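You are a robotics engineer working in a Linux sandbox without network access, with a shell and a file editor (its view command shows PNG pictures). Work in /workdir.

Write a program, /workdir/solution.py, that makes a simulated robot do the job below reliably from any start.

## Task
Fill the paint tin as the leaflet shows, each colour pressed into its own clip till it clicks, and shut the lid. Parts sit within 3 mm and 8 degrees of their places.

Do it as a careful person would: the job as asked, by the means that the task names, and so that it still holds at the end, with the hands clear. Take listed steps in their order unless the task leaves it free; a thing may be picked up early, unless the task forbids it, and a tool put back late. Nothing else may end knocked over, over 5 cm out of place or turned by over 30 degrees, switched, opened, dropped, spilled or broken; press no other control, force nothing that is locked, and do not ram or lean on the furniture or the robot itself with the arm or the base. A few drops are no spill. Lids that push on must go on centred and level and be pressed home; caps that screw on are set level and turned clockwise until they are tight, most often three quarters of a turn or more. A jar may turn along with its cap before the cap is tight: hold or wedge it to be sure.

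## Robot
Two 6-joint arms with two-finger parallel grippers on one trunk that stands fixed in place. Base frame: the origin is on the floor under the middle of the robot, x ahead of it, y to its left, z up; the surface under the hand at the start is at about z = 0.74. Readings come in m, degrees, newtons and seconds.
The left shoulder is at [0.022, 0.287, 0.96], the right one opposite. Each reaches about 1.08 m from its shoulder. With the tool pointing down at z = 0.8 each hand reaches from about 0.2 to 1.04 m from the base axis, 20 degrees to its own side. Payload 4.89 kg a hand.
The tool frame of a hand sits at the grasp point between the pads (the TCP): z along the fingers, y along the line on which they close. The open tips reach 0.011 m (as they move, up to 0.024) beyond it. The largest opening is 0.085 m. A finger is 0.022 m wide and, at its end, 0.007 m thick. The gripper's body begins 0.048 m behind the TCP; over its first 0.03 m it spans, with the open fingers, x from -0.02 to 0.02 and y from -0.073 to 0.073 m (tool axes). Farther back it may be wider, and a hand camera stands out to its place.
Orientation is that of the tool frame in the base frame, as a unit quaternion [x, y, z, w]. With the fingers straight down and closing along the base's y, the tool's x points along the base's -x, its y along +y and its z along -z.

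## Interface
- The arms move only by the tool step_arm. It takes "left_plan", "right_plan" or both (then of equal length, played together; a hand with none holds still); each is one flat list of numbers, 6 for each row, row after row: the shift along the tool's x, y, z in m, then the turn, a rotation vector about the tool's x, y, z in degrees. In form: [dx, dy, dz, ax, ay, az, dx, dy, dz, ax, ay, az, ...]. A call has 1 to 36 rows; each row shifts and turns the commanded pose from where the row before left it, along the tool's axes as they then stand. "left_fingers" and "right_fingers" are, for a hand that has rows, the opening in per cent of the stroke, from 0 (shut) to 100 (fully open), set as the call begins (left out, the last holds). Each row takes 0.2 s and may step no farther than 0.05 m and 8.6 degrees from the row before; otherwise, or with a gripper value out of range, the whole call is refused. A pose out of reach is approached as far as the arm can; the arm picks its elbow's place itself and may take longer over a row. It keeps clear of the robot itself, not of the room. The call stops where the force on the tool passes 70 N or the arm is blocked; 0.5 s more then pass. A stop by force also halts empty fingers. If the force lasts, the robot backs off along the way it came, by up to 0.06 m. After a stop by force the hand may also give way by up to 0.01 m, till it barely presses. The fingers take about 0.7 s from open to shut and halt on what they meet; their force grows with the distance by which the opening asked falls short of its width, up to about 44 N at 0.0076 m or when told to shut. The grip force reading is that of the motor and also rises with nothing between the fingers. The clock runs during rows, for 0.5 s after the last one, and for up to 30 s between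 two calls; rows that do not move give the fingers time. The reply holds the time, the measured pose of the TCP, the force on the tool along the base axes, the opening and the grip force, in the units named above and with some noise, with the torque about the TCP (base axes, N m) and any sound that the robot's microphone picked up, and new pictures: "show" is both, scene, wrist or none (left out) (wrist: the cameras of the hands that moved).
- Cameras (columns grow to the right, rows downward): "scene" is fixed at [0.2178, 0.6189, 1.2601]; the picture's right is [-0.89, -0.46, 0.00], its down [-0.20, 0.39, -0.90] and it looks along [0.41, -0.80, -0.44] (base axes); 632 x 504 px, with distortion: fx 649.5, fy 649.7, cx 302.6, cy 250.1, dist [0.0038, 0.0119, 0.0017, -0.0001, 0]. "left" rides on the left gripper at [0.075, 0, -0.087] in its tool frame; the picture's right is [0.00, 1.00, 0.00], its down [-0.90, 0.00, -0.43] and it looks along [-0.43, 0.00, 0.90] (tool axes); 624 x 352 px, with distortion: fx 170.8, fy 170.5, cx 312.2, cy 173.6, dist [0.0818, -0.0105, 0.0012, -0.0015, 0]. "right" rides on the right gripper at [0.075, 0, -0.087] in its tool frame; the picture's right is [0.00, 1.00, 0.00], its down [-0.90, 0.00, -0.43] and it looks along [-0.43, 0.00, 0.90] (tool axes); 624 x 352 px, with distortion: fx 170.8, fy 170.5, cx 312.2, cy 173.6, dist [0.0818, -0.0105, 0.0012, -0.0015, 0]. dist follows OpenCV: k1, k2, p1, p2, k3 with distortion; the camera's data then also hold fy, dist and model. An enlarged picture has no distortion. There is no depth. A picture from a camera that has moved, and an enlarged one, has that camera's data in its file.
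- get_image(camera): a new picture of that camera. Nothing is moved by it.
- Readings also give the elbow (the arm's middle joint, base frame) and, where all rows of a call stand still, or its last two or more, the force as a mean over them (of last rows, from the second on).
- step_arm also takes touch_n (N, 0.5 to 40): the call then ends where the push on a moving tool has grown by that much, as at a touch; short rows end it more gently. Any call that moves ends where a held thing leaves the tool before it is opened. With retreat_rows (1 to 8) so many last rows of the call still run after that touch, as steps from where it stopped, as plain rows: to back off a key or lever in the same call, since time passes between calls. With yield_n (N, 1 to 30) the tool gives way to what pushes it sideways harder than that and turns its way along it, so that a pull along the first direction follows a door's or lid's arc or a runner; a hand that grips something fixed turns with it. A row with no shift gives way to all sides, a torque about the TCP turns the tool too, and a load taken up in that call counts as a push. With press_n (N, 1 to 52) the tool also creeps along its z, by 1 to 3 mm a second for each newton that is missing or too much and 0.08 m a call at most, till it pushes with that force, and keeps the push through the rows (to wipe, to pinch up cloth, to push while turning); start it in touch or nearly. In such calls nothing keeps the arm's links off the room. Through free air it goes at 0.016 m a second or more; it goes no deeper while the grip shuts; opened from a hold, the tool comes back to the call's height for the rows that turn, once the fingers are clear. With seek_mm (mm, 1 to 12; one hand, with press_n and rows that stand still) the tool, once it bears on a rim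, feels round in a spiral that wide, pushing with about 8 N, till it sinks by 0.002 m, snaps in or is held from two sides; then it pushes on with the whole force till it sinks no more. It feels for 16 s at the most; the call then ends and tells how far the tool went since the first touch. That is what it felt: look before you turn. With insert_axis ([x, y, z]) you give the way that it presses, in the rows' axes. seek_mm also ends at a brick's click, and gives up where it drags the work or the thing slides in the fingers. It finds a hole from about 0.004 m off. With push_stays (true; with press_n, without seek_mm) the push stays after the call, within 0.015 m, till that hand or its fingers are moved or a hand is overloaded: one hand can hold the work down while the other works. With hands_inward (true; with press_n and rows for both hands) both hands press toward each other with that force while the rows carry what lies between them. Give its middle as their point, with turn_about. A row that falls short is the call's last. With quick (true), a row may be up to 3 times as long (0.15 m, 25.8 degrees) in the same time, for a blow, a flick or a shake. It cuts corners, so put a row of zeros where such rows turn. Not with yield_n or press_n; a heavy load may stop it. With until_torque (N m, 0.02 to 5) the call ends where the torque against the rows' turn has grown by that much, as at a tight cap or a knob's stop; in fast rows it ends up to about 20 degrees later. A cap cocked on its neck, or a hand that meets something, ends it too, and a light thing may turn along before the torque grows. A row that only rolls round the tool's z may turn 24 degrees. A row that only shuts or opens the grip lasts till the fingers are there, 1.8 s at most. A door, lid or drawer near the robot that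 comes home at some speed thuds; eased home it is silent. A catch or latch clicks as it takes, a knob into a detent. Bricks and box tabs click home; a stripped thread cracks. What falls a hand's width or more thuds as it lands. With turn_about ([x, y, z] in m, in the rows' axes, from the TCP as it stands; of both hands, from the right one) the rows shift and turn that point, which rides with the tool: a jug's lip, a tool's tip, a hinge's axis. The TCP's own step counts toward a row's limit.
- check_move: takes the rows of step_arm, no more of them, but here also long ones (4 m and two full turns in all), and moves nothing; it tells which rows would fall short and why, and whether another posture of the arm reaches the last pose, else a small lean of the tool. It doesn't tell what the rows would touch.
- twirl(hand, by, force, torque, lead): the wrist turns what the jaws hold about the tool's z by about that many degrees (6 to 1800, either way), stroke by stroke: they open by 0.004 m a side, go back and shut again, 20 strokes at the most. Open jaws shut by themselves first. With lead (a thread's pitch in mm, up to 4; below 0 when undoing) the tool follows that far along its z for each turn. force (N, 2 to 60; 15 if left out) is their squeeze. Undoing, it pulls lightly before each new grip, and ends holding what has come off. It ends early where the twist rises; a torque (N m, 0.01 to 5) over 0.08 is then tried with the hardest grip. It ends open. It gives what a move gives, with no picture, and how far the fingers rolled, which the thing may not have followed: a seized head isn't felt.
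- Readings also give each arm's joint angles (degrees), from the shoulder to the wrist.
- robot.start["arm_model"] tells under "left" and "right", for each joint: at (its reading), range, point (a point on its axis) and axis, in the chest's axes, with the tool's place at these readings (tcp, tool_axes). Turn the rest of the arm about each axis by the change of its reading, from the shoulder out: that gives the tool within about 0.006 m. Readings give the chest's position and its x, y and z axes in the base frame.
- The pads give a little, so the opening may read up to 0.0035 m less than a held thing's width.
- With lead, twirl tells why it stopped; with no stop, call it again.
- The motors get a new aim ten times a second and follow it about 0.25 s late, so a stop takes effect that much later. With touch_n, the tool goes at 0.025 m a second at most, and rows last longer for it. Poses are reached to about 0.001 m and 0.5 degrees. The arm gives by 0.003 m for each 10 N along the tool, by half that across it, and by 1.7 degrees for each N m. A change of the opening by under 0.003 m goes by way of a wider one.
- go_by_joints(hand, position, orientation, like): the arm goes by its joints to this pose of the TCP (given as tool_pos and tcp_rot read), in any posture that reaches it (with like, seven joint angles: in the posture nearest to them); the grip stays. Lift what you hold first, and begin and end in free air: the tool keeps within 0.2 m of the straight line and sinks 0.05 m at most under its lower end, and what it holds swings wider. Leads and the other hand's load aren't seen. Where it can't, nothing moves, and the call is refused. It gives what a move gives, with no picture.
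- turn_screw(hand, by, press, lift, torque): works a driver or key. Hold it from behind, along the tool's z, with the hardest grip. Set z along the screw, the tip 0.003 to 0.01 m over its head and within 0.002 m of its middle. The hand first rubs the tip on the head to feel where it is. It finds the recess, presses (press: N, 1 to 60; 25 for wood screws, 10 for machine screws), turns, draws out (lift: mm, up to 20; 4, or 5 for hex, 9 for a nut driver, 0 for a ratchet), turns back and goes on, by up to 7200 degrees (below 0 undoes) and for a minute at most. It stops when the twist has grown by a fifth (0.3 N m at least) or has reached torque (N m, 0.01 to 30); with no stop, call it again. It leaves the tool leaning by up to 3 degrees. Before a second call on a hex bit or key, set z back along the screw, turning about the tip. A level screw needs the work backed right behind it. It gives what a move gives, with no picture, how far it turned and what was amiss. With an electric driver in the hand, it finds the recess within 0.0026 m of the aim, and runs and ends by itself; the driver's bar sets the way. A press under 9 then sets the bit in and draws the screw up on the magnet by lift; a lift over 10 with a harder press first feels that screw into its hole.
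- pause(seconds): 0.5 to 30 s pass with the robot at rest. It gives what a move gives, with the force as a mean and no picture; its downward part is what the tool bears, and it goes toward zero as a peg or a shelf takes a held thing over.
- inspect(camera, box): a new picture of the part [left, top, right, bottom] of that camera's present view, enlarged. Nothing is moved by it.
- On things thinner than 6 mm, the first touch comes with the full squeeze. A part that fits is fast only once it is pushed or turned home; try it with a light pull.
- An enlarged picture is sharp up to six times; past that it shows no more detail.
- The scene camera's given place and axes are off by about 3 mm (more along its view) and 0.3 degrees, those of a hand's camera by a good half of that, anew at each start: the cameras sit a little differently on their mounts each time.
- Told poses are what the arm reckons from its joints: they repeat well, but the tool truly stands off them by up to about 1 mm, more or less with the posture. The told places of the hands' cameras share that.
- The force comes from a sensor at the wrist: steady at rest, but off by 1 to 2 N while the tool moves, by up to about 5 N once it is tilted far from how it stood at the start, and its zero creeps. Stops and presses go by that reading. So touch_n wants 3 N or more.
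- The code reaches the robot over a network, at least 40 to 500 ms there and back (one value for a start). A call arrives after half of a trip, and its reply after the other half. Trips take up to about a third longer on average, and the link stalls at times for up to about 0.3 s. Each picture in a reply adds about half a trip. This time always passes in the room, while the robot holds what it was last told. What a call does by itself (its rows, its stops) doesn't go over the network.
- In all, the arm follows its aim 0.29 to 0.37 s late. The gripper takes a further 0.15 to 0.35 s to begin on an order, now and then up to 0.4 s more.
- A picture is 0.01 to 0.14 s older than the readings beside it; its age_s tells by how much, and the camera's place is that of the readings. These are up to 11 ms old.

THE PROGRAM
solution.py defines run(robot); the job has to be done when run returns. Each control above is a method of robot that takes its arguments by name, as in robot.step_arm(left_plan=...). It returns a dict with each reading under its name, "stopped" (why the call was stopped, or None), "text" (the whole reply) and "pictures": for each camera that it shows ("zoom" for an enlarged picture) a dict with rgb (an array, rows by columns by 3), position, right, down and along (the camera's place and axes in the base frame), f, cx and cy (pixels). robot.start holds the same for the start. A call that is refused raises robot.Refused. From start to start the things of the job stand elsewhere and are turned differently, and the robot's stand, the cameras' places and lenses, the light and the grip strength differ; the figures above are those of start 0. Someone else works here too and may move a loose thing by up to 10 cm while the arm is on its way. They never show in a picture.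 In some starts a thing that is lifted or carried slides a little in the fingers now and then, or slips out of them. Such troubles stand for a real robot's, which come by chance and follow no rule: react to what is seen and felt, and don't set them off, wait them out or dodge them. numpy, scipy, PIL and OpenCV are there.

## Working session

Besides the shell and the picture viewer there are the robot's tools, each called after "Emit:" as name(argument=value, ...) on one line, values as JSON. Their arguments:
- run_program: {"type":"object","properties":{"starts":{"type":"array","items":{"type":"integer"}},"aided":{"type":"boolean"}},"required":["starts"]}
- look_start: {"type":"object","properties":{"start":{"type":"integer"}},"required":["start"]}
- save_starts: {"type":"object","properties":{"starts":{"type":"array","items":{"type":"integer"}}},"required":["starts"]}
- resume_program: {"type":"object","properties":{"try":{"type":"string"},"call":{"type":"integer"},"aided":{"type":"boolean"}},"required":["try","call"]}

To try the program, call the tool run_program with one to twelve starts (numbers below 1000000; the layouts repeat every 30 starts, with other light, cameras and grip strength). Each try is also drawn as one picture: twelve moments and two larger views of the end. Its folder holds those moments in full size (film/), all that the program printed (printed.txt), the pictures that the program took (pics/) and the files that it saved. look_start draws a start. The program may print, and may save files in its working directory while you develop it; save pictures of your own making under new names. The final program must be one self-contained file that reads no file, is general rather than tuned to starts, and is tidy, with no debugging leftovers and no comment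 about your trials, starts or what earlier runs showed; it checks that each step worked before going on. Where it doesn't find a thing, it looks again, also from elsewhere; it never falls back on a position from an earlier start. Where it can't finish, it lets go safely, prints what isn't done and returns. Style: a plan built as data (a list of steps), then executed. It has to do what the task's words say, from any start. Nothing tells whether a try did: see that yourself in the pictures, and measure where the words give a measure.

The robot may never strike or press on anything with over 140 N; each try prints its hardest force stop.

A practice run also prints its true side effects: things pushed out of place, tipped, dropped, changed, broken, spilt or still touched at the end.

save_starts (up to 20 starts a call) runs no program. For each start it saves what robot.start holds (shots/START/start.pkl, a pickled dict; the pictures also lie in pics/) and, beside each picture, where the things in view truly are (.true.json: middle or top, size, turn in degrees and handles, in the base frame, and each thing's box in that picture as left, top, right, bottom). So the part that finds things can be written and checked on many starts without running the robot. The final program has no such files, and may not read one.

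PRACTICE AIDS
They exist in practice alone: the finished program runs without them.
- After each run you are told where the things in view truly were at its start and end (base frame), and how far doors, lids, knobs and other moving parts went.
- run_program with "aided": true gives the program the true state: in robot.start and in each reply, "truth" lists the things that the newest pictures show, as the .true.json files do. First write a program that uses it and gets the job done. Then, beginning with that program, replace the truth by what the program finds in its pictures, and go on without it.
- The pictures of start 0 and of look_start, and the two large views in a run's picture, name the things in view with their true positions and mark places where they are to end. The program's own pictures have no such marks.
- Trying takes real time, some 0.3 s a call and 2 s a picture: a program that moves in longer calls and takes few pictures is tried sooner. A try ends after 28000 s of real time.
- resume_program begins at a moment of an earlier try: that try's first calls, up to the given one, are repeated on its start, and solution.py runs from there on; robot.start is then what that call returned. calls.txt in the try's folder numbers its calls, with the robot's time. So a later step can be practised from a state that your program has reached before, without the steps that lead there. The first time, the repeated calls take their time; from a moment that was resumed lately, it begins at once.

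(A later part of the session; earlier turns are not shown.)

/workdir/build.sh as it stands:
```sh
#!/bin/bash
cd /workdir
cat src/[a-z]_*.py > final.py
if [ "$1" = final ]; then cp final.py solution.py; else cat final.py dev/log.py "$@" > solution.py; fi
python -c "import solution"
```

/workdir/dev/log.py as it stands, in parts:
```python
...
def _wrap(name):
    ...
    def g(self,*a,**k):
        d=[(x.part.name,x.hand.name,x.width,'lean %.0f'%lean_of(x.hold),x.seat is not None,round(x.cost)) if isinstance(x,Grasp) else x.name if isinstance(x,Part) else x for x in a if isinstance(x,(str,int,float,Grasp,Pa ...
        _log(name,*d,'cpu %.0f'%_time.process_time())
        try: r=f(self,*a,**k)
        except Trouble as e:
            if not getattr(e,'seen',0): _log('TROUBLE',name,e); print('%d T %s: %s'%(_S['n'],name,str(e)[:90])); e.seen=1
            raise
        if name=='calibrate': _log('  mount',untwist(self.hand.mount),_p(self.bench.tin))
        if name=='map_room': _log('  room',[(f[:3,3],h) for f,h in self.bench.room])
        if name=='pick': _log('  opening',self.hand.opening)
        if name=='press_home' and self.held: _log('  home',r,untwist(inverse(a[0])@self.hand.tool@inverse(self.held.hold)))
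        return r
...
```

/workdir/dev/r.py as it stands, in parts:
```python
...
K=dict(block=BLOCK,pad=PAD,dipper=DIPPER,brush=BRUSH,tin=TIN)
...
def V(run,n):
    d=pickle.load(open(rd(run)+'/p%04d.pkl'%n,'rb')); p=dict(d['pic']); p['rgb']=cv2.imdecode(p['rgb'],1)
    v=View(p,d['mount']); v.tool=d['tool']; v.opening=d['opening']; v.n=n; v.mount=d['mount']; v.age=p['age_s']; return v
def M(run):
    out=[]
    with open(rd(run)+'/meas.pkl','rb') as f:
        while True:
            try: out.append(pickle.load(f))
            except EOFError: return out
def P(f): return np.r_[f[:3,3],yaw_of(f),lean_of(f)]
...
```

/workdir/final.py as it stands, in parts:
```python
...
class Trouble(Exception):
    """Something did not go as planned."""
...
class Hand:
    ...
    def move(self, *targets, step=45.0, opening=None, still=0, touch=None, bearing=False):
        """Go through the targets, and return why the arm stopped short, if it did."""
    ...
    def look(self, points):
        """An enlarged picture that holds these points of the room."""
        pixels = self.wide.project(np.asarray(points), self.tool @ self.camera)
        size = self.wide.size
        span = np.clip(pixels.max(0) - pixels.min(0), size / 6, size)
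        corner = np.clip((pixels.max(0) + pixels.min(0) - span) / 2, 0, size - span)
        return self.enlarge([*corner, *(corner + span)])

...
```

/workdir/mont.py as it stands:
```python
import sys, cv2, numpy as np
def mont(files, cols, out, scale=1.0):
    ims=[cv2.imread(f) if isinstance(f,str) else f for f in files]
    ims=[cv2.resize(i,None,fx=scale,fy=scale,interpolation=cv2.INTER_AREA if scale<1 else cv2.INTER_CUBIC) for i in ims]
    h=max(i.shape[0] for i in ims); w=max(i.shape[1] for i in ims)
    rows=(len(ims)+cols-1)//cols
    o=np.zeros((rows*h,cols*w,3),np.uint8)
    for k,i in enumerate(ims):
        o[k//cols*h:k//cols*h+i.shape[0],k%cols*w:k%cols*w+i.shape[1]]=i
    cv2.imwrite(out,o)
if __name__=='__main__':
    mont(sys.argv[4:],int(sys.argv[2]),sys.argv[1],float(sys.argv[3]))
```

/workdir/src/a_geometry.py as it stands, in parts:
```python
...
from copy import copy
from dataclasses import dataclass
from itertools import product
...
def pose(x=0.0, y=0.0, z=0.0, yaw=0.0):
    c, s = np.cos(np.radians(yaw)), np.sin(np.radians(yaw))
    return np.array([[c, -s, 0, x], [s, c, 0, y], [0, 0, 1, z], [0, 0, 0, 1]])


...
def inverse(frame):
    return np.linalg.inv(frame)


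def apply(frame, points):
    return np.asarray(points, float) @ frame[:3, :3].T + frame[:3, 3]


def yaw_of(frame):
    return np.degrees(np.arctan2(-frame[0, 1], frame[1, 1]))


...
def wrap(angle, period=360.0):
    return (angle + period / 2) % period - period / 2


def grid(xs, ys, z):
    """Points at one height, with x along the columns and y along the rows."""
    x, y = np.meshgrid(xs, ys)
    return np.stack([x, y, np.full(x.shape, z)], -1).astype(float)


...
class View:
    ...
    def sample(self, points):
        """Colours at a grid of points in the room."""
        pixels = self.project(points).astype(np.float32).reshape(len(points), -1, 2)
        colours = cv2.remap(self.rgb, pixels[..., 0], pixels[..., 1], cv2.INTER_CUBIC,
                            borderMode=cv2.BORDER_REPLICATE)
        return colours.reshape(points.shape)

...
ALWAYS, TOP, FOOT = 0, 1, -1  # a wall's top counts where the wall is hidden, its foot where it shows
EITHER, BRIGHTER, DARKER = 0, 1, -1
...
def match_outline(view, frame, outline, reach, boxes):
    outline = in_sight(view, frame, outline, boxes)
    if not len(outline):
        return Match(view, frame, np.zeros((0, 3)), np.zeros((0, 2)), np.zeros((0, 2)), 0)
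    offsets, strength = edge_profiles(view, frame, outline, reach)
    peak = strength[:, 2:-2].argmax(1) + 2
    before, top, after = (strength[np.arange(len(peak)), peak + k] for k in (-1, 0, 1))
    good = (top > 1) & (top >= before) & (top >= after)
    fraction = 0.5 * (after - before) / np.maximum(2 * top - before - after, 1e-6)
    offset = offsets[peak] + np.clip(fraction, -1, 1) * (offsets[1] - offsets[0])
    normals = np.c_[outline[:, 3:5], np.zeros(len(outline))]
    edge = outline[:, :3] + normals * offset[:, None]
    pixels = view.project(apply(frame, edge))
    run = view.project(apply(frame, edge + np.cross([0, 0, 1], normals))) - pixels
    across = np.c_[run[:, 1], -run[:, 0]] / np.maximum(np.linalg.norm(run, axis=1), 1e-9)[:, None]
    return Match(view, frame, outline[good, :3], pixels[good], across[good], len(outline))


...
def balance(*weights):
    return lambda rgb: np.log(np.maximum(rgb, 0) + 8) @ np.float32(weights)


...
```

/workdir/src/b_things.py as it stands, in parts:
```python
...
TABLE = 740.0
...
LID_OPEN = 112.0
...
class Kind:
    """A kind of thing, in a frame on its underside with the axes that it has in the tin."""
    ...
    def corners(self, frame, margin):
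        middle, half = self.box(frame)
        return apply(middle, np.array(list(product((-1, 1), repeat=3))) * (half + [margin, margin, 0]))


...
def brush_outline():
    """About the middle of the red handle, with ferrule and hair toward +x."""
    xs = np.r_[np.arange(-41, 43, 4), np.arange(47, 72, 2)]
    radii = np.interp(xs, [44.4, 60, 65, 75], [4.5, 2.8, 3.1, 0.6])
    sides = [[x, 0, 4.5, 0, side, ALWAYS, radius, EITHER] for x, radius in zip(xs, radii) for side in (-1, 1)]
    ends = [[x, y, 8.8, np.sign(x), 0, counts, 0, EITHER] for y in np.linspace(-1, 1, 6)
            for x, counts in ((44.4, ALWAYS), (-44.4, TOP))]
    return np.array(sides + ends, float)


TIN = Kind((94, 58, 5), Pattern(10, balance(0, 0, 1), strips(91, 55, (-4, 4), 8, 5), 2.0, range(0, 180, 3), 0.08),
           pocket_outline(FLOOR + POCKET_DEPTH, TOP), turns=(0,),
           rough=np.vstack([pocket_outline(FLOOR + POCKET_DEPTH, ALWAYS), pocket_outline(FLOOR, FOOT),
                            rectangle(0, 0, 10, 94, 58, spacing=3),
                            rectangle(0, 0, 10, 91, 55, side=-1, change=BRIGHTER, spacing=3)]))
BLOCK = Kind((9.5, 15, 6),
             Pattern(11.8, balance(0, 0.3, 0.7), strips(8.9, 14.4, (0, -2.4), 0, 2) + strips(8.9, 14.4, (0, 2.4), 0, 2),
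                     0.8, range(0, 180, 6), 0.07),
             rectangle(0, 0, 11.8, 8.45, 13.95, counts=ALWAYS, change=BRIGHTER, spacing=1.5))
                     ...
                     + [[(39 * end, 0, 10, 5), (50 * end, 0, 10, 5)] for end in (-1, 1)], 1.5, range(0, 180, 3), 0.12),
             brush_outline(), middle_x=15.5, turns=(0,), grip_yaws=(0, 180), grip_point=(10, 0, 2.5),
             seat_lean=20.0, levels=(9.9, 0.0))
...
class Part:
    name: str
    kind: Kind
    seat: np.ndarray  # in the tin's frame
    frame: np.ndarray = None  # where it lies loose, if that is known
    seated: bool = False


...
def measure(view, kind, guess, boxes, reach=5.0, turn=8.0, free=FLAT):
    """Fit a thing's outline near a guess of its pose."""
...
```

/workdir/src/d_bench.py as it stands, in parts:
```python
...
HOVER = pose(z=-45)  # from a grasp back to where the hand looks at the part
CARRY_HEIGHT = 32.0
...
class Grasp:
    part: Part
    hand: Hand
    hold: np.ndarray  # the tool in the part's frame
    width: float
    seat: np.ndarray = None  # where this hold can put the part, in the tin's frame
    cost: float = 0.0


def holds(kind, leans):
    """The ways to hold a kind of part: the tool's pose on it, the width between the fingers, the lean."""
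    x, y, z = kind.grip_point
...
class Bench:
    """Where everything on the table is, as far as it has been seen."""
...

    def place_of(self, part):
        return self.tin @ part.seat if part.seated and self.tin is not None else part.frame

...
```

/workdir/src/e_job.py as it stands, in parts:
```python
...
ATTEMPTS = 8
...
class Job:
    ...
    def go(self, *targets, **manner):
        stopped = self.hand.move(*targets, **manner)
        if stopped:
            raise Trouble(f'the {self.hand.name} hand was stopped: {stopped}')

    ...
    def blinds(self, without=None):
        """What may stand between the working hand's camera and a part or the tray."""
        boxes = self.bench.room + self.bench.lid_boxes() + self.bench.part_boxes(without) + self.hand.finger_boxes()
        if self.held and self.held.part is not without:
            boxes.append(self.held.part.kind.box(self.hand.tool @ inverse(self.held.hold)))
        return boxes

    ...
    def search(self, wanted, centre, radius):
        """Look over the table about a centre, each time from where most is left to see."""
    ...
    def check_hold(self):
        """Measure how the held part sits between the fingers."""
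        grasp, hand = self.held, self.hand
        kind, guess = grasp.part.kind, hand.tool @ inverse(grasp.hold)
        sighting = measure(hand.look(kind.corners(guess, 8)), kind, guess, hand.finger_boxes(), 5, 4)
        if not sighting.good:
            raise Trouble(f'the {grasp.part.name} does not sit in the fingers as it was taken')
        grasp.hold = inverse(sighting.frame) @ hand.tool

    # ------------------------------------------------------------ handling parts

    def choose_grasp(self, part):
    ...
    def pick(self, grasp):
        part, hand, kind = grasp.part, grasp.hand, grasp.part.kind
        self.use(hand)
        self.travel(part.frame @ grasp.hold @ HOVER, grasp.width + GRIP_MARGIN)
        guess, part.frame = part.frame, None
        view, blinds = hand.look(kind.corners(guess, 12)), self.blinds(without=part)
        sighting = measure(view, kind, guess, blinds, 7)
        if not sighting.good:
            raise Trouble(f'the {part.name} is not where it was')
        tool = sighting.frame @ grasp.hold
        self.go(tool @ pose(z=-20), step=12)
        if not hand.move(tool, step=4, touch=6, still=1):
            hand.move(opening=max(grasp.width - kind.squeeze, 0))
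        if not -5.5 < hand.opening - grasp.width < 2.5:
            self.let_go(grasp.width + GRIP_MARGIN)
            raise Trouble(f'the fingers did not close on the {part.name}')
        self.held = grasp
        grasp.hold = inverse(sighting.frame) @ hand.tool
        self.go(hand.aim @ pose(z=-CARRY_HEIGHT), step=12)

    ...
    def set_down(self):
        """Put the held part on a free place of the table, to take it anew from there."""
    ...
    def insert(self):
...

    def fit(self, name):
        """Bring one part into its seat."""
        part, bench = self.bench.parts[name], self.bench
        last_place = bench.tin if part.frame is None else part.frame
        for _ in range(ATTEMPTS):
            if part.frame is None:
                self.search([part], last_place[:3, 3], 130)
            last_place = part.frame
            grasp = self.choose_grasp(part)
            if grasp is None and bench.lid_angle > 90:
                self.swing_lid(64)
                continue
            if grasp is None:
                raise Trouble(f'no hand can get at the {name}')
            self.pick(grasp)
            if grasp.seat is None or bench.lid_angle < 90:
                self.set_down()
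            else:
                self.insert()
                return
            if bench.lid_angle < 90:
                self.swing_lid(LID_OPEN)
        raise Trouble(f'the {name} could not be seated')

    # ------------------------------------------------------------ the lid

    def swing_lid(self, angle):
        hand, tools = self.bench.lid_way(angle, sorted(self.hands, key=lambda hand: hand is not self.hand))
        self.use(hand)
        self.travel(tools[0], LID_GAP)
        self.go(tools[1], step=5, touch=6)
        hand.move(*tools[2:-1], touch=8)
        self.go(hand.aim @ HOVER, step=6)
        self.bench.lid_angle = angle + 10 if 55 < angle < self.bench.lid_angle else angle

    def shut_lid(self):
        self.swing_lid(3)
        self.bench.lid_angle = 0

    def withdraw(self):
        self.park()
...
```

View /workdir/v/a.png

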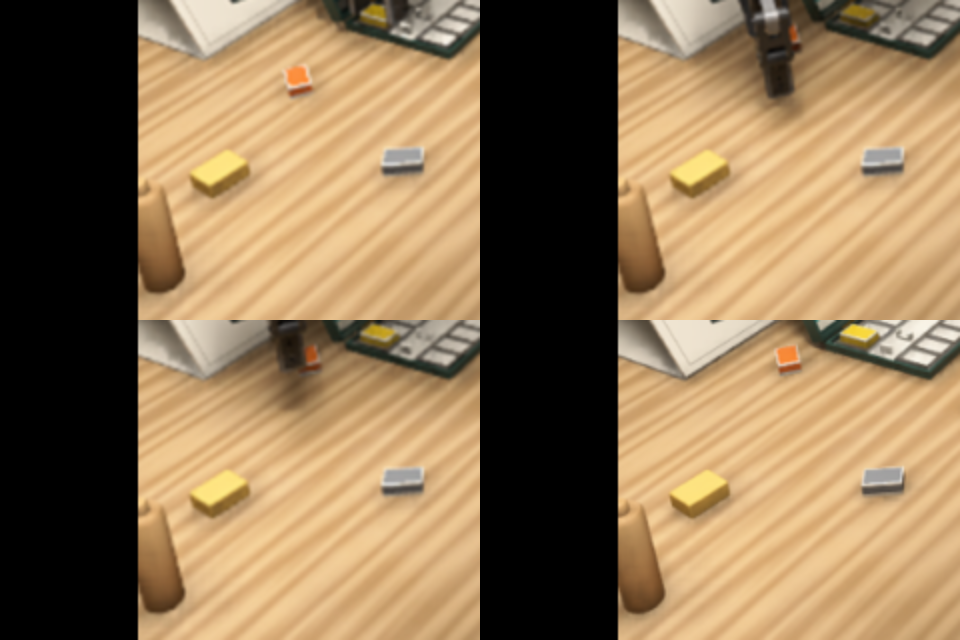

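```bash
cd /workdir && python - <<'E'
import re
s=open('src/e_job.py').read()
old=s[s.index("    def fit(self, name):"):s.index("    # ------------------------------------------------------------ the lid")]
new='''    def fit(self, name):
        """Bring one part into its seat; after a mishap, find it anew and try again."""
        part, bench = self.bench.parts[name], self.bench
        for _ in range(ATTEMPTS):
            if part.frame is None:
                self.search([part], part.last_seen, 130)
            try:
                self.advance(part)
            except Trouble as trouble:
                print(f'{name}: {trouble}')
                self.recover()
            if part.seated:
                return
        raise Trouble(f'the {name} could not be seated')

    def advance(self, part):
        """Take a loose part to its seat, or to where a hand can take it as the seat requires."""
        bench = self.bench
        grasp = self.choose_grasp(part)
        if grasp is None and bench.lid_angle > 90:
            self.swing_lid(64)
            grasp = self.choose_grasp(part)
        if grasp is None:
            raise Trouble('no hand can get at it')
        self.pick(grasp)
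        if grasp.seat is None or bench.lid_angle < 90:
            self.set_down()
        else:
            self.insert()
            self.check_seated(part)
        if bench.lid_angle < 90:
            self.swing_lid(LID_OPEN)

    def recover(self):
        """Get the hand empty and into free air."""
        grasp, hand = self.held, self.hand
        if grasp and grasp.holds():
            self.set_down()
        elif grasp:
            grasp.part.last_seen, self.held = hand.tool[:3, 3], None
        if hand.aim[2, 3] < TABLE + 60:
            hand.move(hand.aim @ HOVER, step=12)

    def check_seated(self, part):
        seat = self.bench.tin @ part.seat
        sighting = measure(self.hand.look(part.kind.corners(seat, 10)), part.kind, seat, self.blinds(without=part))

'''
s=s.replace(old,new)
s=s.replace("guess, part.frame = part.frame, None","guess, part.frame, part.last_seen = part.frame, None, part.frame[:3, 3]")
s=s.replace("if not -5.5 < hand.opening - grasp.width < 2.5:","if not grasp.holds():")
s=s.replace("""        grasp.hold = inverse(sighting.frame) @ hand.tool
        self.go(hand.aim @ pose(z=-CARRY_HEIGHT), step=12)""","""        grasp.hold = inverse(sighting.frame) @ hand.tool
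        self.check_hold()
        self.go(hand.aim @ pose(z=-CARRY_HEIGHT), step=12)""")
open('src/e_job.py','w').write(s)
s=open('src/d_bench.py').read()
s=s.replace("""    cost: float = 0.0
""","""    cost: float = 0.0

    def holds(self):
        return max(-5.5, 0.8 - self.part.kind.squeeze) < self.hand.opening - self.width < 2.5
""")
open('src/d_bench.py','w').write(s)
s=open('src/b_things.py').read()
s=s.replace("""    seated: bool = False
""","""    last_seen: np.ndarray = None
    seated: bool = False
""")
open('src/b_things.py','w').write(s)
E
sed -i 's/return max(-5.5, 0.8 - self.part.kind.squeeze) </return -5.5 </' src/d_bench.py; sed -i "s/; print('%d T %s: %s'%(_S\['n'\],name,str(e)\[:90\]))//" dev/log.py; ./build.sh
```

```text
(no output)
```

Emit:
run_program(starts=[0])

```text
start 0: the program ran to its end; ended at 772 s after 397 calls; force stops 0; side effects: none; picture: runs/014_start0/film.png
truly, at the start (base frame, m): paint tin middle [0.765, -0.085, 0.747], turned -89.0 degrees; travel brush middle [0.631, -0.16, 0.754], turned -72.0 degrees; dabbing pad middle [0.767, 0.213, 0.747], turned -9.0 degrees; water dipper middle [0.559, -0.358, 0.747], turned -146.0 degrees; watercolour block middle [0.633, -0.264, 0.746], turned -106.0 degrees; watercolour block middle [0.798, 0.096, 0.746], turned 51.0 degrees; watercolour block middle [0.507, -0.242, 0.746], turned -148.0 degrees; watercolour block middle [0.649, -0.067, 0.746], turned -5.0 degrees; watercolour block middle [0.751, -0.237, 0.746], turned -95.0 degrees; watercolour block middle [0.787, -0.292, 0.746], turned -30.0 degrees; watercolour block middle [0.531, 0.099, 0.746], turned -133.0 degrees; watercolour block middle [0.806, -0.382, 0.746], turned 149.0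 degrees; watercolour block middle [0.638, 0.021, 0.746], turned -68.0 degrees; watercolour block middle [0.735, -0.307, 0.746], turned -38.0 degrees; watercolour block middle [0.653, 0.14, 0.746], turned 122.0 degrees; watercolour block middle [0.589, 0.029, 0.746], turned 179.0 degrees
truly, at the end (base frame, m): paint tin middle [0.763, -0.087, 0.747], turned -88.0 degrees; travel brush middle [0.762, -0.073, 0.752], turned -88.0 degrees; dabbing pad middle [0.795, -0.158, 0.752], turned -88.0 degrees; water dipper middle [0.735, -0.16, 0.753], turned 140.0 degrees; watercolour block middle [0.793, -0.012, 0.752], turned -88.0 degrees; watercolour block middle [0.794, -0.034, 0.752], turned 92.0 degrees; watercolour block middle [0.795, -0.057, 0.751], turned -88.0 degrees; watercolour block middle [0.796, -0.079, 0.751], turned 92.0 degrees; watercolour block middle [0.796, -0.101, 0.752], turned -88.0 degrees; watercolour block middle [0.797, -0.124, 0.752], turned -88.0 degrees; watercolour block middle [0.727, -0.014, 0.752], turned -88.0 degrees; watercolour block middle [0.728, -0.036, 0.752], turned -88.0 degrees; watercolour block middle [0.729, -0.059, 0.753], turned -89.0 degrees; watercolour block middle [0.729, -0.081, 0.751], turned 92.0 degrees; watercolour block middle [0.73, -0.103, 0.752], turned 92.0 degrees; watercolour block middle [0.731, -0.126, 0.752], turned 92.0 degrees
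orange: the orange does not sit in the fingers as it was taken
brush: the brush is not where it was
brush: the fingers did not close on the brush
brush: the brush is not where it was
brush: the fingers did not close on the brush
```

```bash
cd /workdir; tail -n +44 runs/014_start0/log.txt | grep -v "cpu" | cut -c1-200 | sed 's/stopped in row//; s/(right hand): the force on the tool changed by as mu//' | awk 'NR<30 || NR>105'
```

```text
  42   76.0     measure check_hold block q [1. 1.] [773.51  -8.9  771.31  91.42   0.11] d [ 0.59  0.46 -0.    0.    0.   -0.18]
  42   76.0        free [ 0.02  0.49  0.9   0.05 -0.19 -0.12] level [-0.07  0.48  0.97]
  43   76.0     measure check_tin tin q [0.79 0.93] [764.57 -84.68 740.   -88.59   0.  ] d [ 0.42 -1.89  0.    0.    0.    0.01]
  47   85.8     step_arm stopped:  12  [] [795.9  -9.8 775.9] [-0.4, 1.0, 0.4] 0.03
  48   88.8     step_arm stopped:  10  ['heard: snap'] [796.1  -9.8 776. ] [0.5, 0.6, 0.2] 0.03
  48   88.8   home True [ 0.43 -0.45 -1.04 -0.05  0.03 -0.06]
  52   94.7     measure check_seated block q [1. 1.] [795.73  -9.76 745.5  -88.71   0.  ] d [-0.13  0.01  0.    0.    0.   -0.13]
  55   99.4     measure pick block q [1. 1.] [798.11  96.87 740.    51.1    0.  ] d [ 0.75  1.58  0.    0.    0.   -0.16]
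  59  105.8     measure check_hold block q [0.53 1.  ] [798.09  96.87 740.    51.2    0.  ] d [-0.02  0.01  0.    0.   -0.    0.1 ]
  59  105.8        free [-0.06  0.    0.07 -0.06 -0.04  0.06] level [-0.08  0.01  0.09]
  59  105.8 TROUBLE pick the orange does not sit in the fingers as it was taken
  62  112.9     step_arm stopped:  11  [] [775.4  74.8 770.5] [-0.4, 0.7, 0.7] 0.03
  66  118.0     measure pick block q [1. 1.] [775.41  75.43 740.    51.14   0.  ] d [ 0.6  -0.05  0.    0.    0.    0.14]
  70  124.7     measure check_hold block q [0.63 1.  ] [774.67  76.11 740.    50.47   0.  ] d [ 0.06  1.01  0.    0.   -0.   -0.67]
  70  124.7        free [-0.04  1.02  0.17  0.08 -0.04 -0.63] level [-0.06  1.01  0.18]
  71  127.3   opening 30.0
  73  130.1     measure check_hold block q [1. 1.] [772.68 -32.94 771.77  91.32   0.17] d [ 0.36  0.4   0.   -0.    0.   -0.12]
  73  130.1        free [ 0.19  0.43  0.31  0.18 -0.22 -0.01] level [0.09 0.4  0.39]
  74  130.1     measure check_tin tin q [0.84 0.96] [764.72 -84.73 740.   -88.51   0.  ] d [0.05 0.16 0.   0.   0.   0.07]
  78  140.2     step_arm stopped:  12  ['heard: snap'] [796.3 -32.7 776.3] [-0.2, 0.7, 0.4] 0.03
  78  140.2   home True [ 0.05  0.2  -0.59  0.02 -0.17 -0.03]
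  82  145.3     measure check_seated block q [1. 1.] [795.64 -32.03 745.5  -88.35   0.  ] d [-0.27 -0.73  0.    0.    0.    0.16]
  85  151.1     measure pick block q [1. 1.] [ 507.46 -241.98  740.     31.95    0.  ] d [-0.9   0.54  0.    0.    0.   -0.  ]
  89  157.5     measure check_hold block q [1. 1.] [ 507.64 -241.81  740.     31.84    0.  ] d [ 0.23  0.05  0.   -0.    0.   -0.11]
  89  157.5        free [ 0.06  0.09  0.29  0.18 -0.12  0.  ] level [0.   0.06 0.33]
  90  160.1   opening 30.0
  92  164.3     measure check_hold block q [1. 1.] [774.57 -56.93 771.84  91.     0.17] d [ 0.05  0.2   0.   -0.   -0.   -0.06]
  92  164.3        free [-0.3   0.25  0.54  0.23 -0.12  0.07] level [-0.35  0.21  0.58]
  93  164.3     measure check_tin tin q [0.94 0.98] [764.27 -85.02 740.   -88.33   0.  ] d [ 0.29 -0.46  0.    0.    0.    0.18]
 241  435.2        free [ 0.    0.71  0.01 -0.03 -0.19 -0.81] level [-0.09  0.72  0.08]
 242  437.8   opening 30.0
 244  441.4     measure check_hold block q [1. 1.] [ 730.68 -102.76  771.48   91.92    0.23] d [ 0.27  0.28  0.   -0.    0.    0.04]
 244  441.4        free [ 0.06  0.3   0.39  0.11 -0.27  0.1 ] level [-0.06  0.29  0.48]
 245  441.4     measure check_tin tin q [0.96 0.99] [763.08 -86.15 740.   -88.04   0.  ] d [ 0.12 -0.35  0.    0.    0.    0.12]
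 249  450.8     step_arm stopped:  11  ['heard: snap'] [ 730.8 -102.8  776.8] [0.6, 1.2, 0.6] 0.03
 249  450.8   home True [ 0.21 -0.17 -0.21  0.01 -0.    0.1 ]
 253  455.6     measure check_seated block q [1. 1.] [ 730.03 -102.75  745.5   -87.91    0.  ] d [-0.13 -0.59  0.    0.    0.    0.14]
 256  462.6     measure pick block q [1. 1.] [589.74  28.85 740.    -1.03   0.  ] d [-0.32 -0.36  0.    0.    0.   -0.14]
 260  469.2     measure check_hold block q [1. 1.] [589.5   28.98 740.    -0.58   0.  ] d [-0.25  0.13  0.    0.    0.    0.45]
 260  469.2        free [-0.23  0.17  0.05  0.24 -0.23  0.56] level [-0.33  0.13  0.12]
 261  471.9   opening 30.0
 263  476.5     measure check_hold block q [1. 1.] [ 731.25 -125.6   771.24  -87.97    0.24] d [ 0.54 -0.18 -0.   -0.    0.   -0.09]
 263  476.5        free [ 0.39 -0.1   0.32  0.39 -0.33  0.11] level [ 0.24 -0.17  0.45]
 264  476.5     measure check_tin tin q [0.67 0.95] [762.73 -87.35 740.   -87.94   0.  ] d [ 1.19 -0.39  0.    0.    0.    0.11]
 268  485.9     step_arm stopped:  12  ['heard: snap'] [ 731.1 -126.9  775.8] [0.7, 1.1, 0.4] 0.03
 268  485.9   home True [-0.02 -0.12 -0.41 -0.15  0.12 -0.07]
 272  490.6     measure check_seated block q [1. 1.] [ 730.86 -126.68  745.5   -87.92    0.  ] d [ 0.15 -0.26  0.    0.    0.    0.02]
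 275  496.8     measure pick dipper q [0.97 0.97] [ 560.16 -358.45  740.     45.      0.  ] d [ 0.04 -1.88  0.    0.    0.    0.  ]
 279  503.1     measure check_hold dipper q [0.94 1.  ] [ 560.03 -358.48  740.     45.      0.  ] d [-0.12  0.07  0.   -0.    0.   -0.  ]
 279  503.1        free [-0.41  0.76  0.94  0.5  -0.18 -0.  ] level [-0.37  0.58  0.78]
 280  505.8   opening 27.099999999999998
 282  509.8     measure check_hold dipper q [0.94 0.83] [ 735.82 -161.7   773.74  -28.06    0.31] d [ 0.12 -0.49 -0.    0.    0.    0.  ]
 282  509.8        free [-0.16  0.14  0.91  0.18 -0.16 -0.  ] level [-0.17  0.05  0.83]
 283  509.8     measure check_tin tin q [0.71 0.95] [762.6  -87.63 740.   -88.02   0.  ] d [ 0.27 -0.13  0.    0.    0.   -0.09]
 287  519.7     step_arm stopped:  12  [] [ 735.4 -160.4  776.4] [-0.3, 0.8, -0.1] 0.0271
 287  519.7   home True [ 0.11  0.02 -0.41 -0.12  0.25 -0.05]
 291  524.5     measure check_seated dipper q [0.94 1.  ] [ 735.29 -160.76  745.5   -88.02    0.  ] d [0.15 0.18 0.   0.   0.   0.  ]
 294  531.2     measure pick pad q [1. 1.] [767.32 213.19 740.   171.26   0.  ] d [-0.06 -1.2   0.    0.    0.   -0.09]
 298  537.4     measure check_hold pad q [1.   0.96] [767.31 213.44 740.   171.24   0.  ] d [ 0.05 -0.25  0.    0.   -0.   -0.01]
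 298  537.4        free [-0.4  -0.31 -0.46 -0.42  0.14  0.32] level [-0.33 -0.25 -0.4 ]
 299  540.1   opening 34.0
 301  544.7     measure check_hold pad q [1.   0.96] [ 774.79 -159.75  772.51   92.21    0.2 ] d [-0.13 -0.37  0.    0.    0.    0.06]
 301  544.7        free [-0.43 -0.47 -0.4  -0.54 -0.66  0.29] level [-0.63 -0.38 -0.53]
 302  544.7     measure check_tin tin q [0.84 0.57] [762.54 -84.21 740.   -88.08   0.  ] d [-3.41  0.05  0.    0.    0.   -0.06]
 306  553.5     step_arm stopped:  7 c [] [ 794.5 -150.3  778.5] [-0.7, 1.7, 0.5] 0.034
 306  553.5   home False [ 0.22  0.26  3.38  0.17 -0.3  -0.22]
 308  555.7     measure check_hold pad q [1.   0.92] [ 775.32 -157.46  771.82   92.18    0.2 ] d [-0.76 -0.31 -0.    0.   -0.   -0.1 ]
 308  555.7        free [-0.92 -0.44 -0.24 -0.69 -0.61  0.17] level [-1.13 -0.33 -0.39]
 309  555.7     measure check_tin tin q [1.   0.61] [762.53 -88.02 740.   -87.95   0.  ] d [ 3.81 -0.13  0.    0.    0.    0.13]
 313  565.3   home True [-0.29  0.04 -0.39  0.19  0.18  0.12]
 317  570.9     measure check_seated pad q [1.   0.96] [ 794.54 -159.28  745.5   -88.      0.  ] d [ 0.35 -0.56  0.    0.    0.   -0.05]
 321  583.1     measure pick brush q [0.5  0.91] [ 625.69 -143.76  749.9   -71.9     0.  ] d [-0.69 -1.81  0.    0.    0.    0.07]
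 321  583.1 TROUBLE pick the brush is not where it was
 325  591.7     measure identify brush q [0.5  0.72] [ 627.6  -144.19  749.9   108.13    0.  ] d [ 0.83 -1.78  0.    0.    0.    0.13]
 325  591.7     measure identify brush q [0.5 1. ] [ 627.63 -144.18  749.9   -71.97    0.  ] d [-0.84  1.81  0.    0.    0.    0.03]
 328  598.2     measure identify brush q [1.   0.72] [ 626.23 -143.53  749.9   108.17    0.  ] d [-1.03 -1.08  0.    0.    0.    3.17]
 328  598.2     measure identify brush q [0.5  0.99] [ 626.04 -142.96  749.9   -71.9     0.  ] d [0.43 1.05 0.   0.   0.   3.1 ]
 331  610.0     measure pick brush q [0.58 0.57] [ 626.11 -143.58  749.9   107.79    0.  ] d [-0.01  0.12  0.    0.    0.   -0.37]
 336  620.5 TROUBLE pick the fingers did not close on the brush
 340  626.9     measure identify brush q [0.5  0.69] [ 628.12 -144.39  749.9   108.05    0.  ] d [ 0.13 -2.04  0.    0.    0.    0.05]
 340  626.9     measure identify brush q [0.5 1. ] [ 628.08 -144.4   749.9   -71.79    0.  ] d [-0.13  2.    0.    0.    0.    0.21]
 343  633.2     measure identify brush q [1.  0.6] [ 626.77 -145.04  749.9   107.99    0.  ] d [1.2  0.17 0.   0.   0.   2.99]
 343  633.2     measure identify brush q [1.   0.93] [ 626.88 -145.51  749.9   -71.74    0.  ] d [-0.72 -0.18  0.    0.    0.    3.26]
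 347  646.7     measure pick brush q [0.5  0.91] [ 625.81 -143.45  749.9   -71.75    0.  ] d [-2.29 -0.37  0.    0.    0.   -0.01]
 347  646.7 TROUBLE pick the brush is not where it was
 351  655.5     measure identify brush q [0.5  0.63] [ 628.06 -144.28  749.9   108.15    0.  ] d [ 0.02 -2.21  0.    0.    0.    0.15]
 351  655.5     measure identify brush q [0.5 1. ] [ 628.03 -144.3   749.9   -71.84    0.  ] d [-0.02  2.18  0.    0.    0.    0.16]
 354  661.7     measure identify brush q [1.   0.69] [ 626.13 -143.84  749.9   108.31    0.  ] d [-0.66 -1.92  0.    0.    0.    0.31]
 354  661.7     measure identify brush q [0.5  0.91] [ 625.91 -143.12  749.9   -71.73    0.  ] d [-0.1   1.93  0.    0.    0.    0.27]
 357  672.9     measure pick brush q [1.   0.62] [ 626.88 -145.45  749.9   107.97    0.  ] d [-1.76 -0.2   0.    0.    0.   -0.34]
 362  683.1 TROUBLE pick the fingers did not close on the brush
 366  689.7     measure identify brush q [0.5  0.63] [ 627.76 -144.43  749.9   108.2     0.  ] d [-0.34 -2.23  0.    0.    0.    0.2 ]
 366  689.7     measure identify brush q [0.5 1. ] [ 627.73 -144.44  749.9   -71.69    0.  ] d [0.34 2.2  0.   0.   0.   0.31]
 369  696.1     measure identify brush q [1.   0.63] [ 626.84 -145.19  749.9   108.51    0.  ] d [ 1.42 -0.97  0.    0.    0.    0.51]
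 369  696.1     measure identify brush q [1.  0.9] [ 627.03 -145.64  749.9   -71.6     0.  ] d [-0.93  1.02  0.    0.    0.    0.4 ]
 373  709.4     measure pick brush q [0.92 0.91] [ 625.73 -143.67  749.9   -71.59    0.  ] d [-2.27 -0.61  0.    0.    0.    0.01]
 377  715.8     measure check_hold brush q [1.   0.85] [ 625.71 -143.82  749.9   -71.96    0.  ] d [ 0.14 -0.07  0.   -0.   -0.   -0.37]
 377  715.8        free [ 1.9  -0.49  2.25 -0.78 -1.95 -0.07] level [ 1.93 -0.37  4.66]
 378  718.4   opening 8.9
 380  721.0     measure check_hold brush q [1.   0.79] [760.31 -57.42 771.92 -87.49   0.14] d [-0.04 -0.69  0.    0.    0.    0.33]
 380  721.0        free [-0.59 -0.87 -1.02 -0.97  0.3   0.54] level [-0.39 -0.78 -0.86]
 381  721.0     measure check_tin tin q [0.97 0.85] [762.75 -86.42 740.   -88.07   0.  ] d [-1.59  0.28  0.    0.    0.   -0.12]
 385  730.4     step_arm stopped:  12  [] [762.3 -65.3 774.2] [-0.3, 1.5, -0.1] 0.0089
 385  730.4   home True [-0.62  0.34  0.45  0.04  0.09 -0.15]
 386  732.2     step_arm stopped: None ['heard: pop, pop, pop'] [762.4 -65.3 774.5] [0.8, 1.2, 0.2] 0.0125
 389  735.3     measure check_seated brush q [0.5  0.87] [761.56 -55.27 747.   -88.26   0.  ] d [-0.67 -0.15  0.    0.    0.   -0.19]
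```

View /workdir/runs/014_start0/film.png

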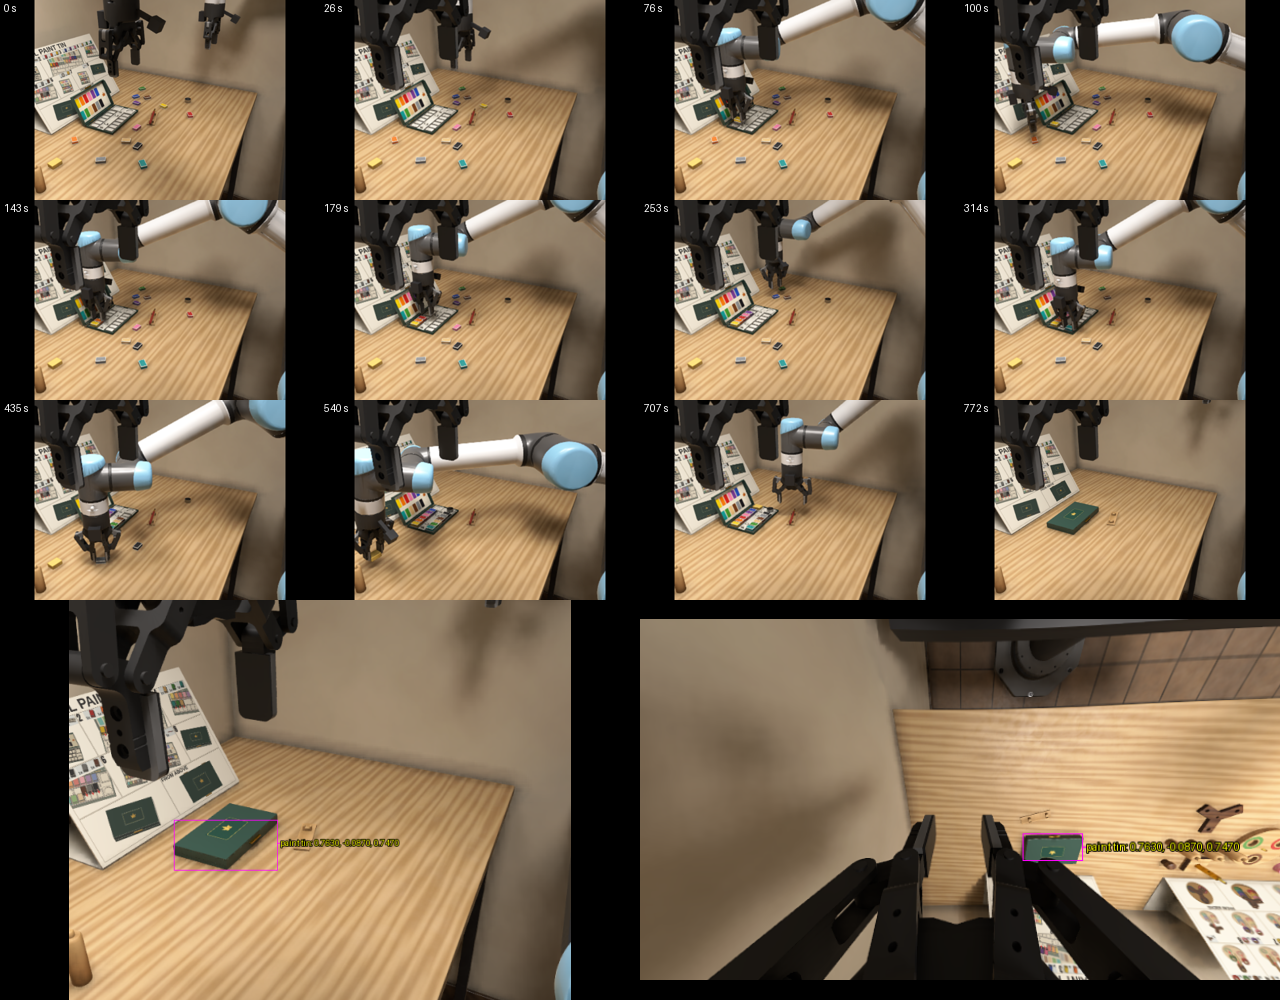

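```bash
cd /workdir && python dev/r.py 014 3 0.62 321 328 331 380 389 302 59 381 309; tail -8 runs/014_start0/log.txt | cut -c1-200
```

```text
 385  730.4     step_arm stopped: stopped in row 12 (right hand): the force on the tool changed by as mu [] [762.3 -65.3 774.2] [-0.3, 1.5, -0.1] 0.0089
 385  730.4   home True [-0.62  0.34  0.45  0.04  0.09 -0.15]
 386  732.2     step_arm stopped: None ['heard: pop, pop, pop'] [762.4 -65.3 774.5] [0.8, 1.2, 0.2] 0.0125
 388  735.3 check_seated brush cpu 36
 389  735.3     measure check_seated brush q [0.5  0.87] [761.56 -55.27 747.   -88.26   0.  ] d [-0.67 -0.15  0.    0.    0.   -0.19]
 389  735.3 shut_lid cpu 36
 389  735.3 swing_lid 3 cpu 36
 396  766.3 park cpu 36
```

View /workdir/v/a.png

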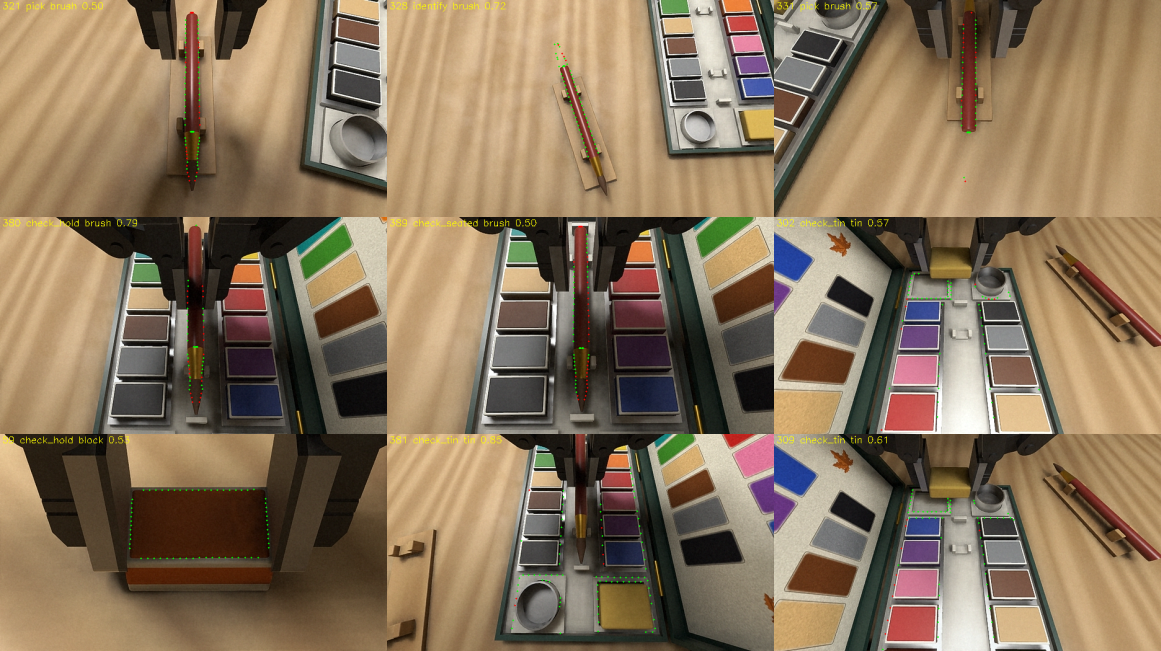

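```bash
cd /workdir && python - <<'E'
s=open('src/a_geometry.py').read()
s=s.replace("""    peak = strength[:, 2:-2].argmax(1) + 2
""","""    peak = (strength * (strength == ndimage.maximum_filter1d(strength, 3, axis=1)))[:, 2:-2].argmax(1) + 2
""")
s=s.replace("from dataclasses import dataclass","from dataclasses import dataclass, replace")
open('src/a_geometry.py','w').write(s)
s=open('src/b_things.py').read()
s=s.replace("side, ALWAYS, radius, EITHER] for x, radius","side, ALWAYS, radius, BRIGHTER] for x, radius")
s=s.replace("np.sign(x), 0, counts, 0, EITHER] for y","np.sign(x), 0, counts, 0, BRIGHTER] for y")
s=s.replace("brush_outline(), middle_x=15.5,","brush_outline(), edge_tint=balance(0, 0.35, 0.35), middle_x=15.5,")
s=s.replace("BLOCK = Kind((9.5, 15, 6),","BLOCK = Kind((9.5, 15, 5.85),")
open('src/b_things.py','w').write(s)
s=open('src/d_bench.py').read()
s=s.replace("""    def place_of(self, part):""",'''    def tray(self):
        """The tin as it looks now: the rims of the seated blocks add to its outline."""
        rims = [BLOCK.outline[::3] + np.pad(part.seat[:3, 3], (0, 5))
                for part in self.parts.values() if part.seated and part.kind is BLOCK]
        return replace(TIN, outline=np.vstack([TIN.outline, *rims]), rough=np.vstack([TIN.rough, *rims]))

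    def place_of(self, part):''')
open('src/d_bench.py','w').write(s)
E
./build.sh; cat > dev/t3.py <<'E'
from r import *
b=Bench([]); 
for p in list(b.parts.values())[:12]: p.seated=True
for m in M('014'):
    if m['kind']=='brush' or m['n'] in (59,70) or (m['kind']=='tin' and m['n']>280):
        v=V('014',m['n']); k=b.tray() if m['kind']=='tin' else K[m['kind']]
        bx=[(f@pose(z=-.15),h-[0,0,.15]) if h[2]==6 else (f,h) for f,h in m['boxes']]
        s=measure(v,k,m['guess'],bx,*m['a'],**m['k'])
        print(m['n'],m['who'],m['kind'],np.array(s.shares),P(s.frame)[[0,1,3]])
E
cd dev; python t3.py
```

```text
21 identify brush [0.5  0.57] [ 627.49 -143.44  108.16]
21 identify brush [0.   0.72] [ 629.06 -148.25  -71.97]
59 check_hold block [0.79 1.  ] [798.09  96.87  51.2 ]
70 check_hold block [0.97 1.  ] [774.67  76.11  50.47]
283 check_tin tin [0.89 0.97] [762.59 -87.56 -88.02]
302 check_tin tin [0.92 0.85] [762.64 -87.22 -88.04]
309 check_tin tin [0.98 0.81] [762.6  -87.64 -88.03]
321 pick brush [0.5  0.51] [ 626.14 -144.54  -71.93]
325 identify brush [0.25 0.6 ] [ 627.74 -144.44  108.06]
325 identify brush [0.25 0.91] [ 627.72 -144.45  -72.  ]
328 identify brush [1.   0.59] [ 626.26 -143.6   108.16]
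328 identify brush [0.5  0.85] [ 626.26 -143.6   -71.95]
331 pick brush [0.5  0.41] [ 626.48 -143.52  108.72]
340 identify brush [0.25 0.5 ] [ 628.3  -144.62  108.19]
340 identify brush [0.25 0.84] [ 628.22 -144.65  -71.88]
343 identify brush [0.5  0.56] [ 626.77 -144.83  108.34]
343 identify brush [0.   0.59] [ 630.25 -155.55  -71.86]
347 pick brush [0.5  0.63] [ 626.06 -144.37  -71.57]
351 identify brush [0.25 0.5 ] [ 628.25 -144.52  108.17]
351 identify brush [0.25 0.82] [ 628.18 -144.54  -71.9 ]
354 identify brush [1.   0.53] [ 626.13 -143.94  108.17]
354 identify brush [0.5  0.81] [ 626.23 -143.91  -71.85]
357 pick brush [0.5  0.37] [ 626.67 -143.46  109.05]
366 identify brush [0.25 0.5 ] [ 627.99 -144.67  108.37]
366 identify brush [0.25 0.82] [ 627.88 -144.7   -71.75]
369 identify brush [0.5  0.53] [ 626.92 -145.    108.39]
369 identify brush [0.   0.85] [ 625.81 -141.78  -71.65]
373 pick brush [0.5  0.66] [ 626.   -144.44  -71.48]
377 check_hold brush [1.   0.59] [ 626.23 -143.56  -72.22]
380 check_hold brush [1.   0.64] [760.77 -57.39 -87.75]
381 check_tin tin [0.99 0.93] [762.71 -86.46 -88.05]
389 check_seated brush [1.   0.53] [761.58 -55.25 -87.84]
```

```bash
cd /workdir/dev && cat > t4.py <<'E'
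from r import *
rows=[]
for m in M('014'):
    if m['kind']=='brush' and m['n'] in (21,321,325,343,373,377,380,389) and abs(wrap(yaw_of(m['frame'])+80))<30:
        v=V('014',m['n'])
        g=apply(m['frame'],grid(np.arange(-55,85,.125),np.arange(-8,8,.125),4.5))
        im=np.ascontiguousarray(np.clip(v.sample(g)*1.3,0,255).astype(np.uint8)[:,:,::-1])
        for x in (-44.4,44.4,60,75): cv2.line(im,(int((x+55)*8),0),(int((x+55)*8),15),(0,255,0))
        for y in (-4.5,4.5): 
            for x in (0,1100): cv2.line(im,(x,int((y+8)*8)),(x+20,int((y+8)*8)),(0,255,0))
        cv2.putText(im,'%d %s'%(m['n'],apply(inverse(m['frame']),v.frame[:3,3]).round()),(3,14),0,0.5,(0,255,255),1)
        rows.append(im)
cv2.imwrite('../v/a.png',np.vstack(rows))
E
python t4.py
```

```text
(no output)
```

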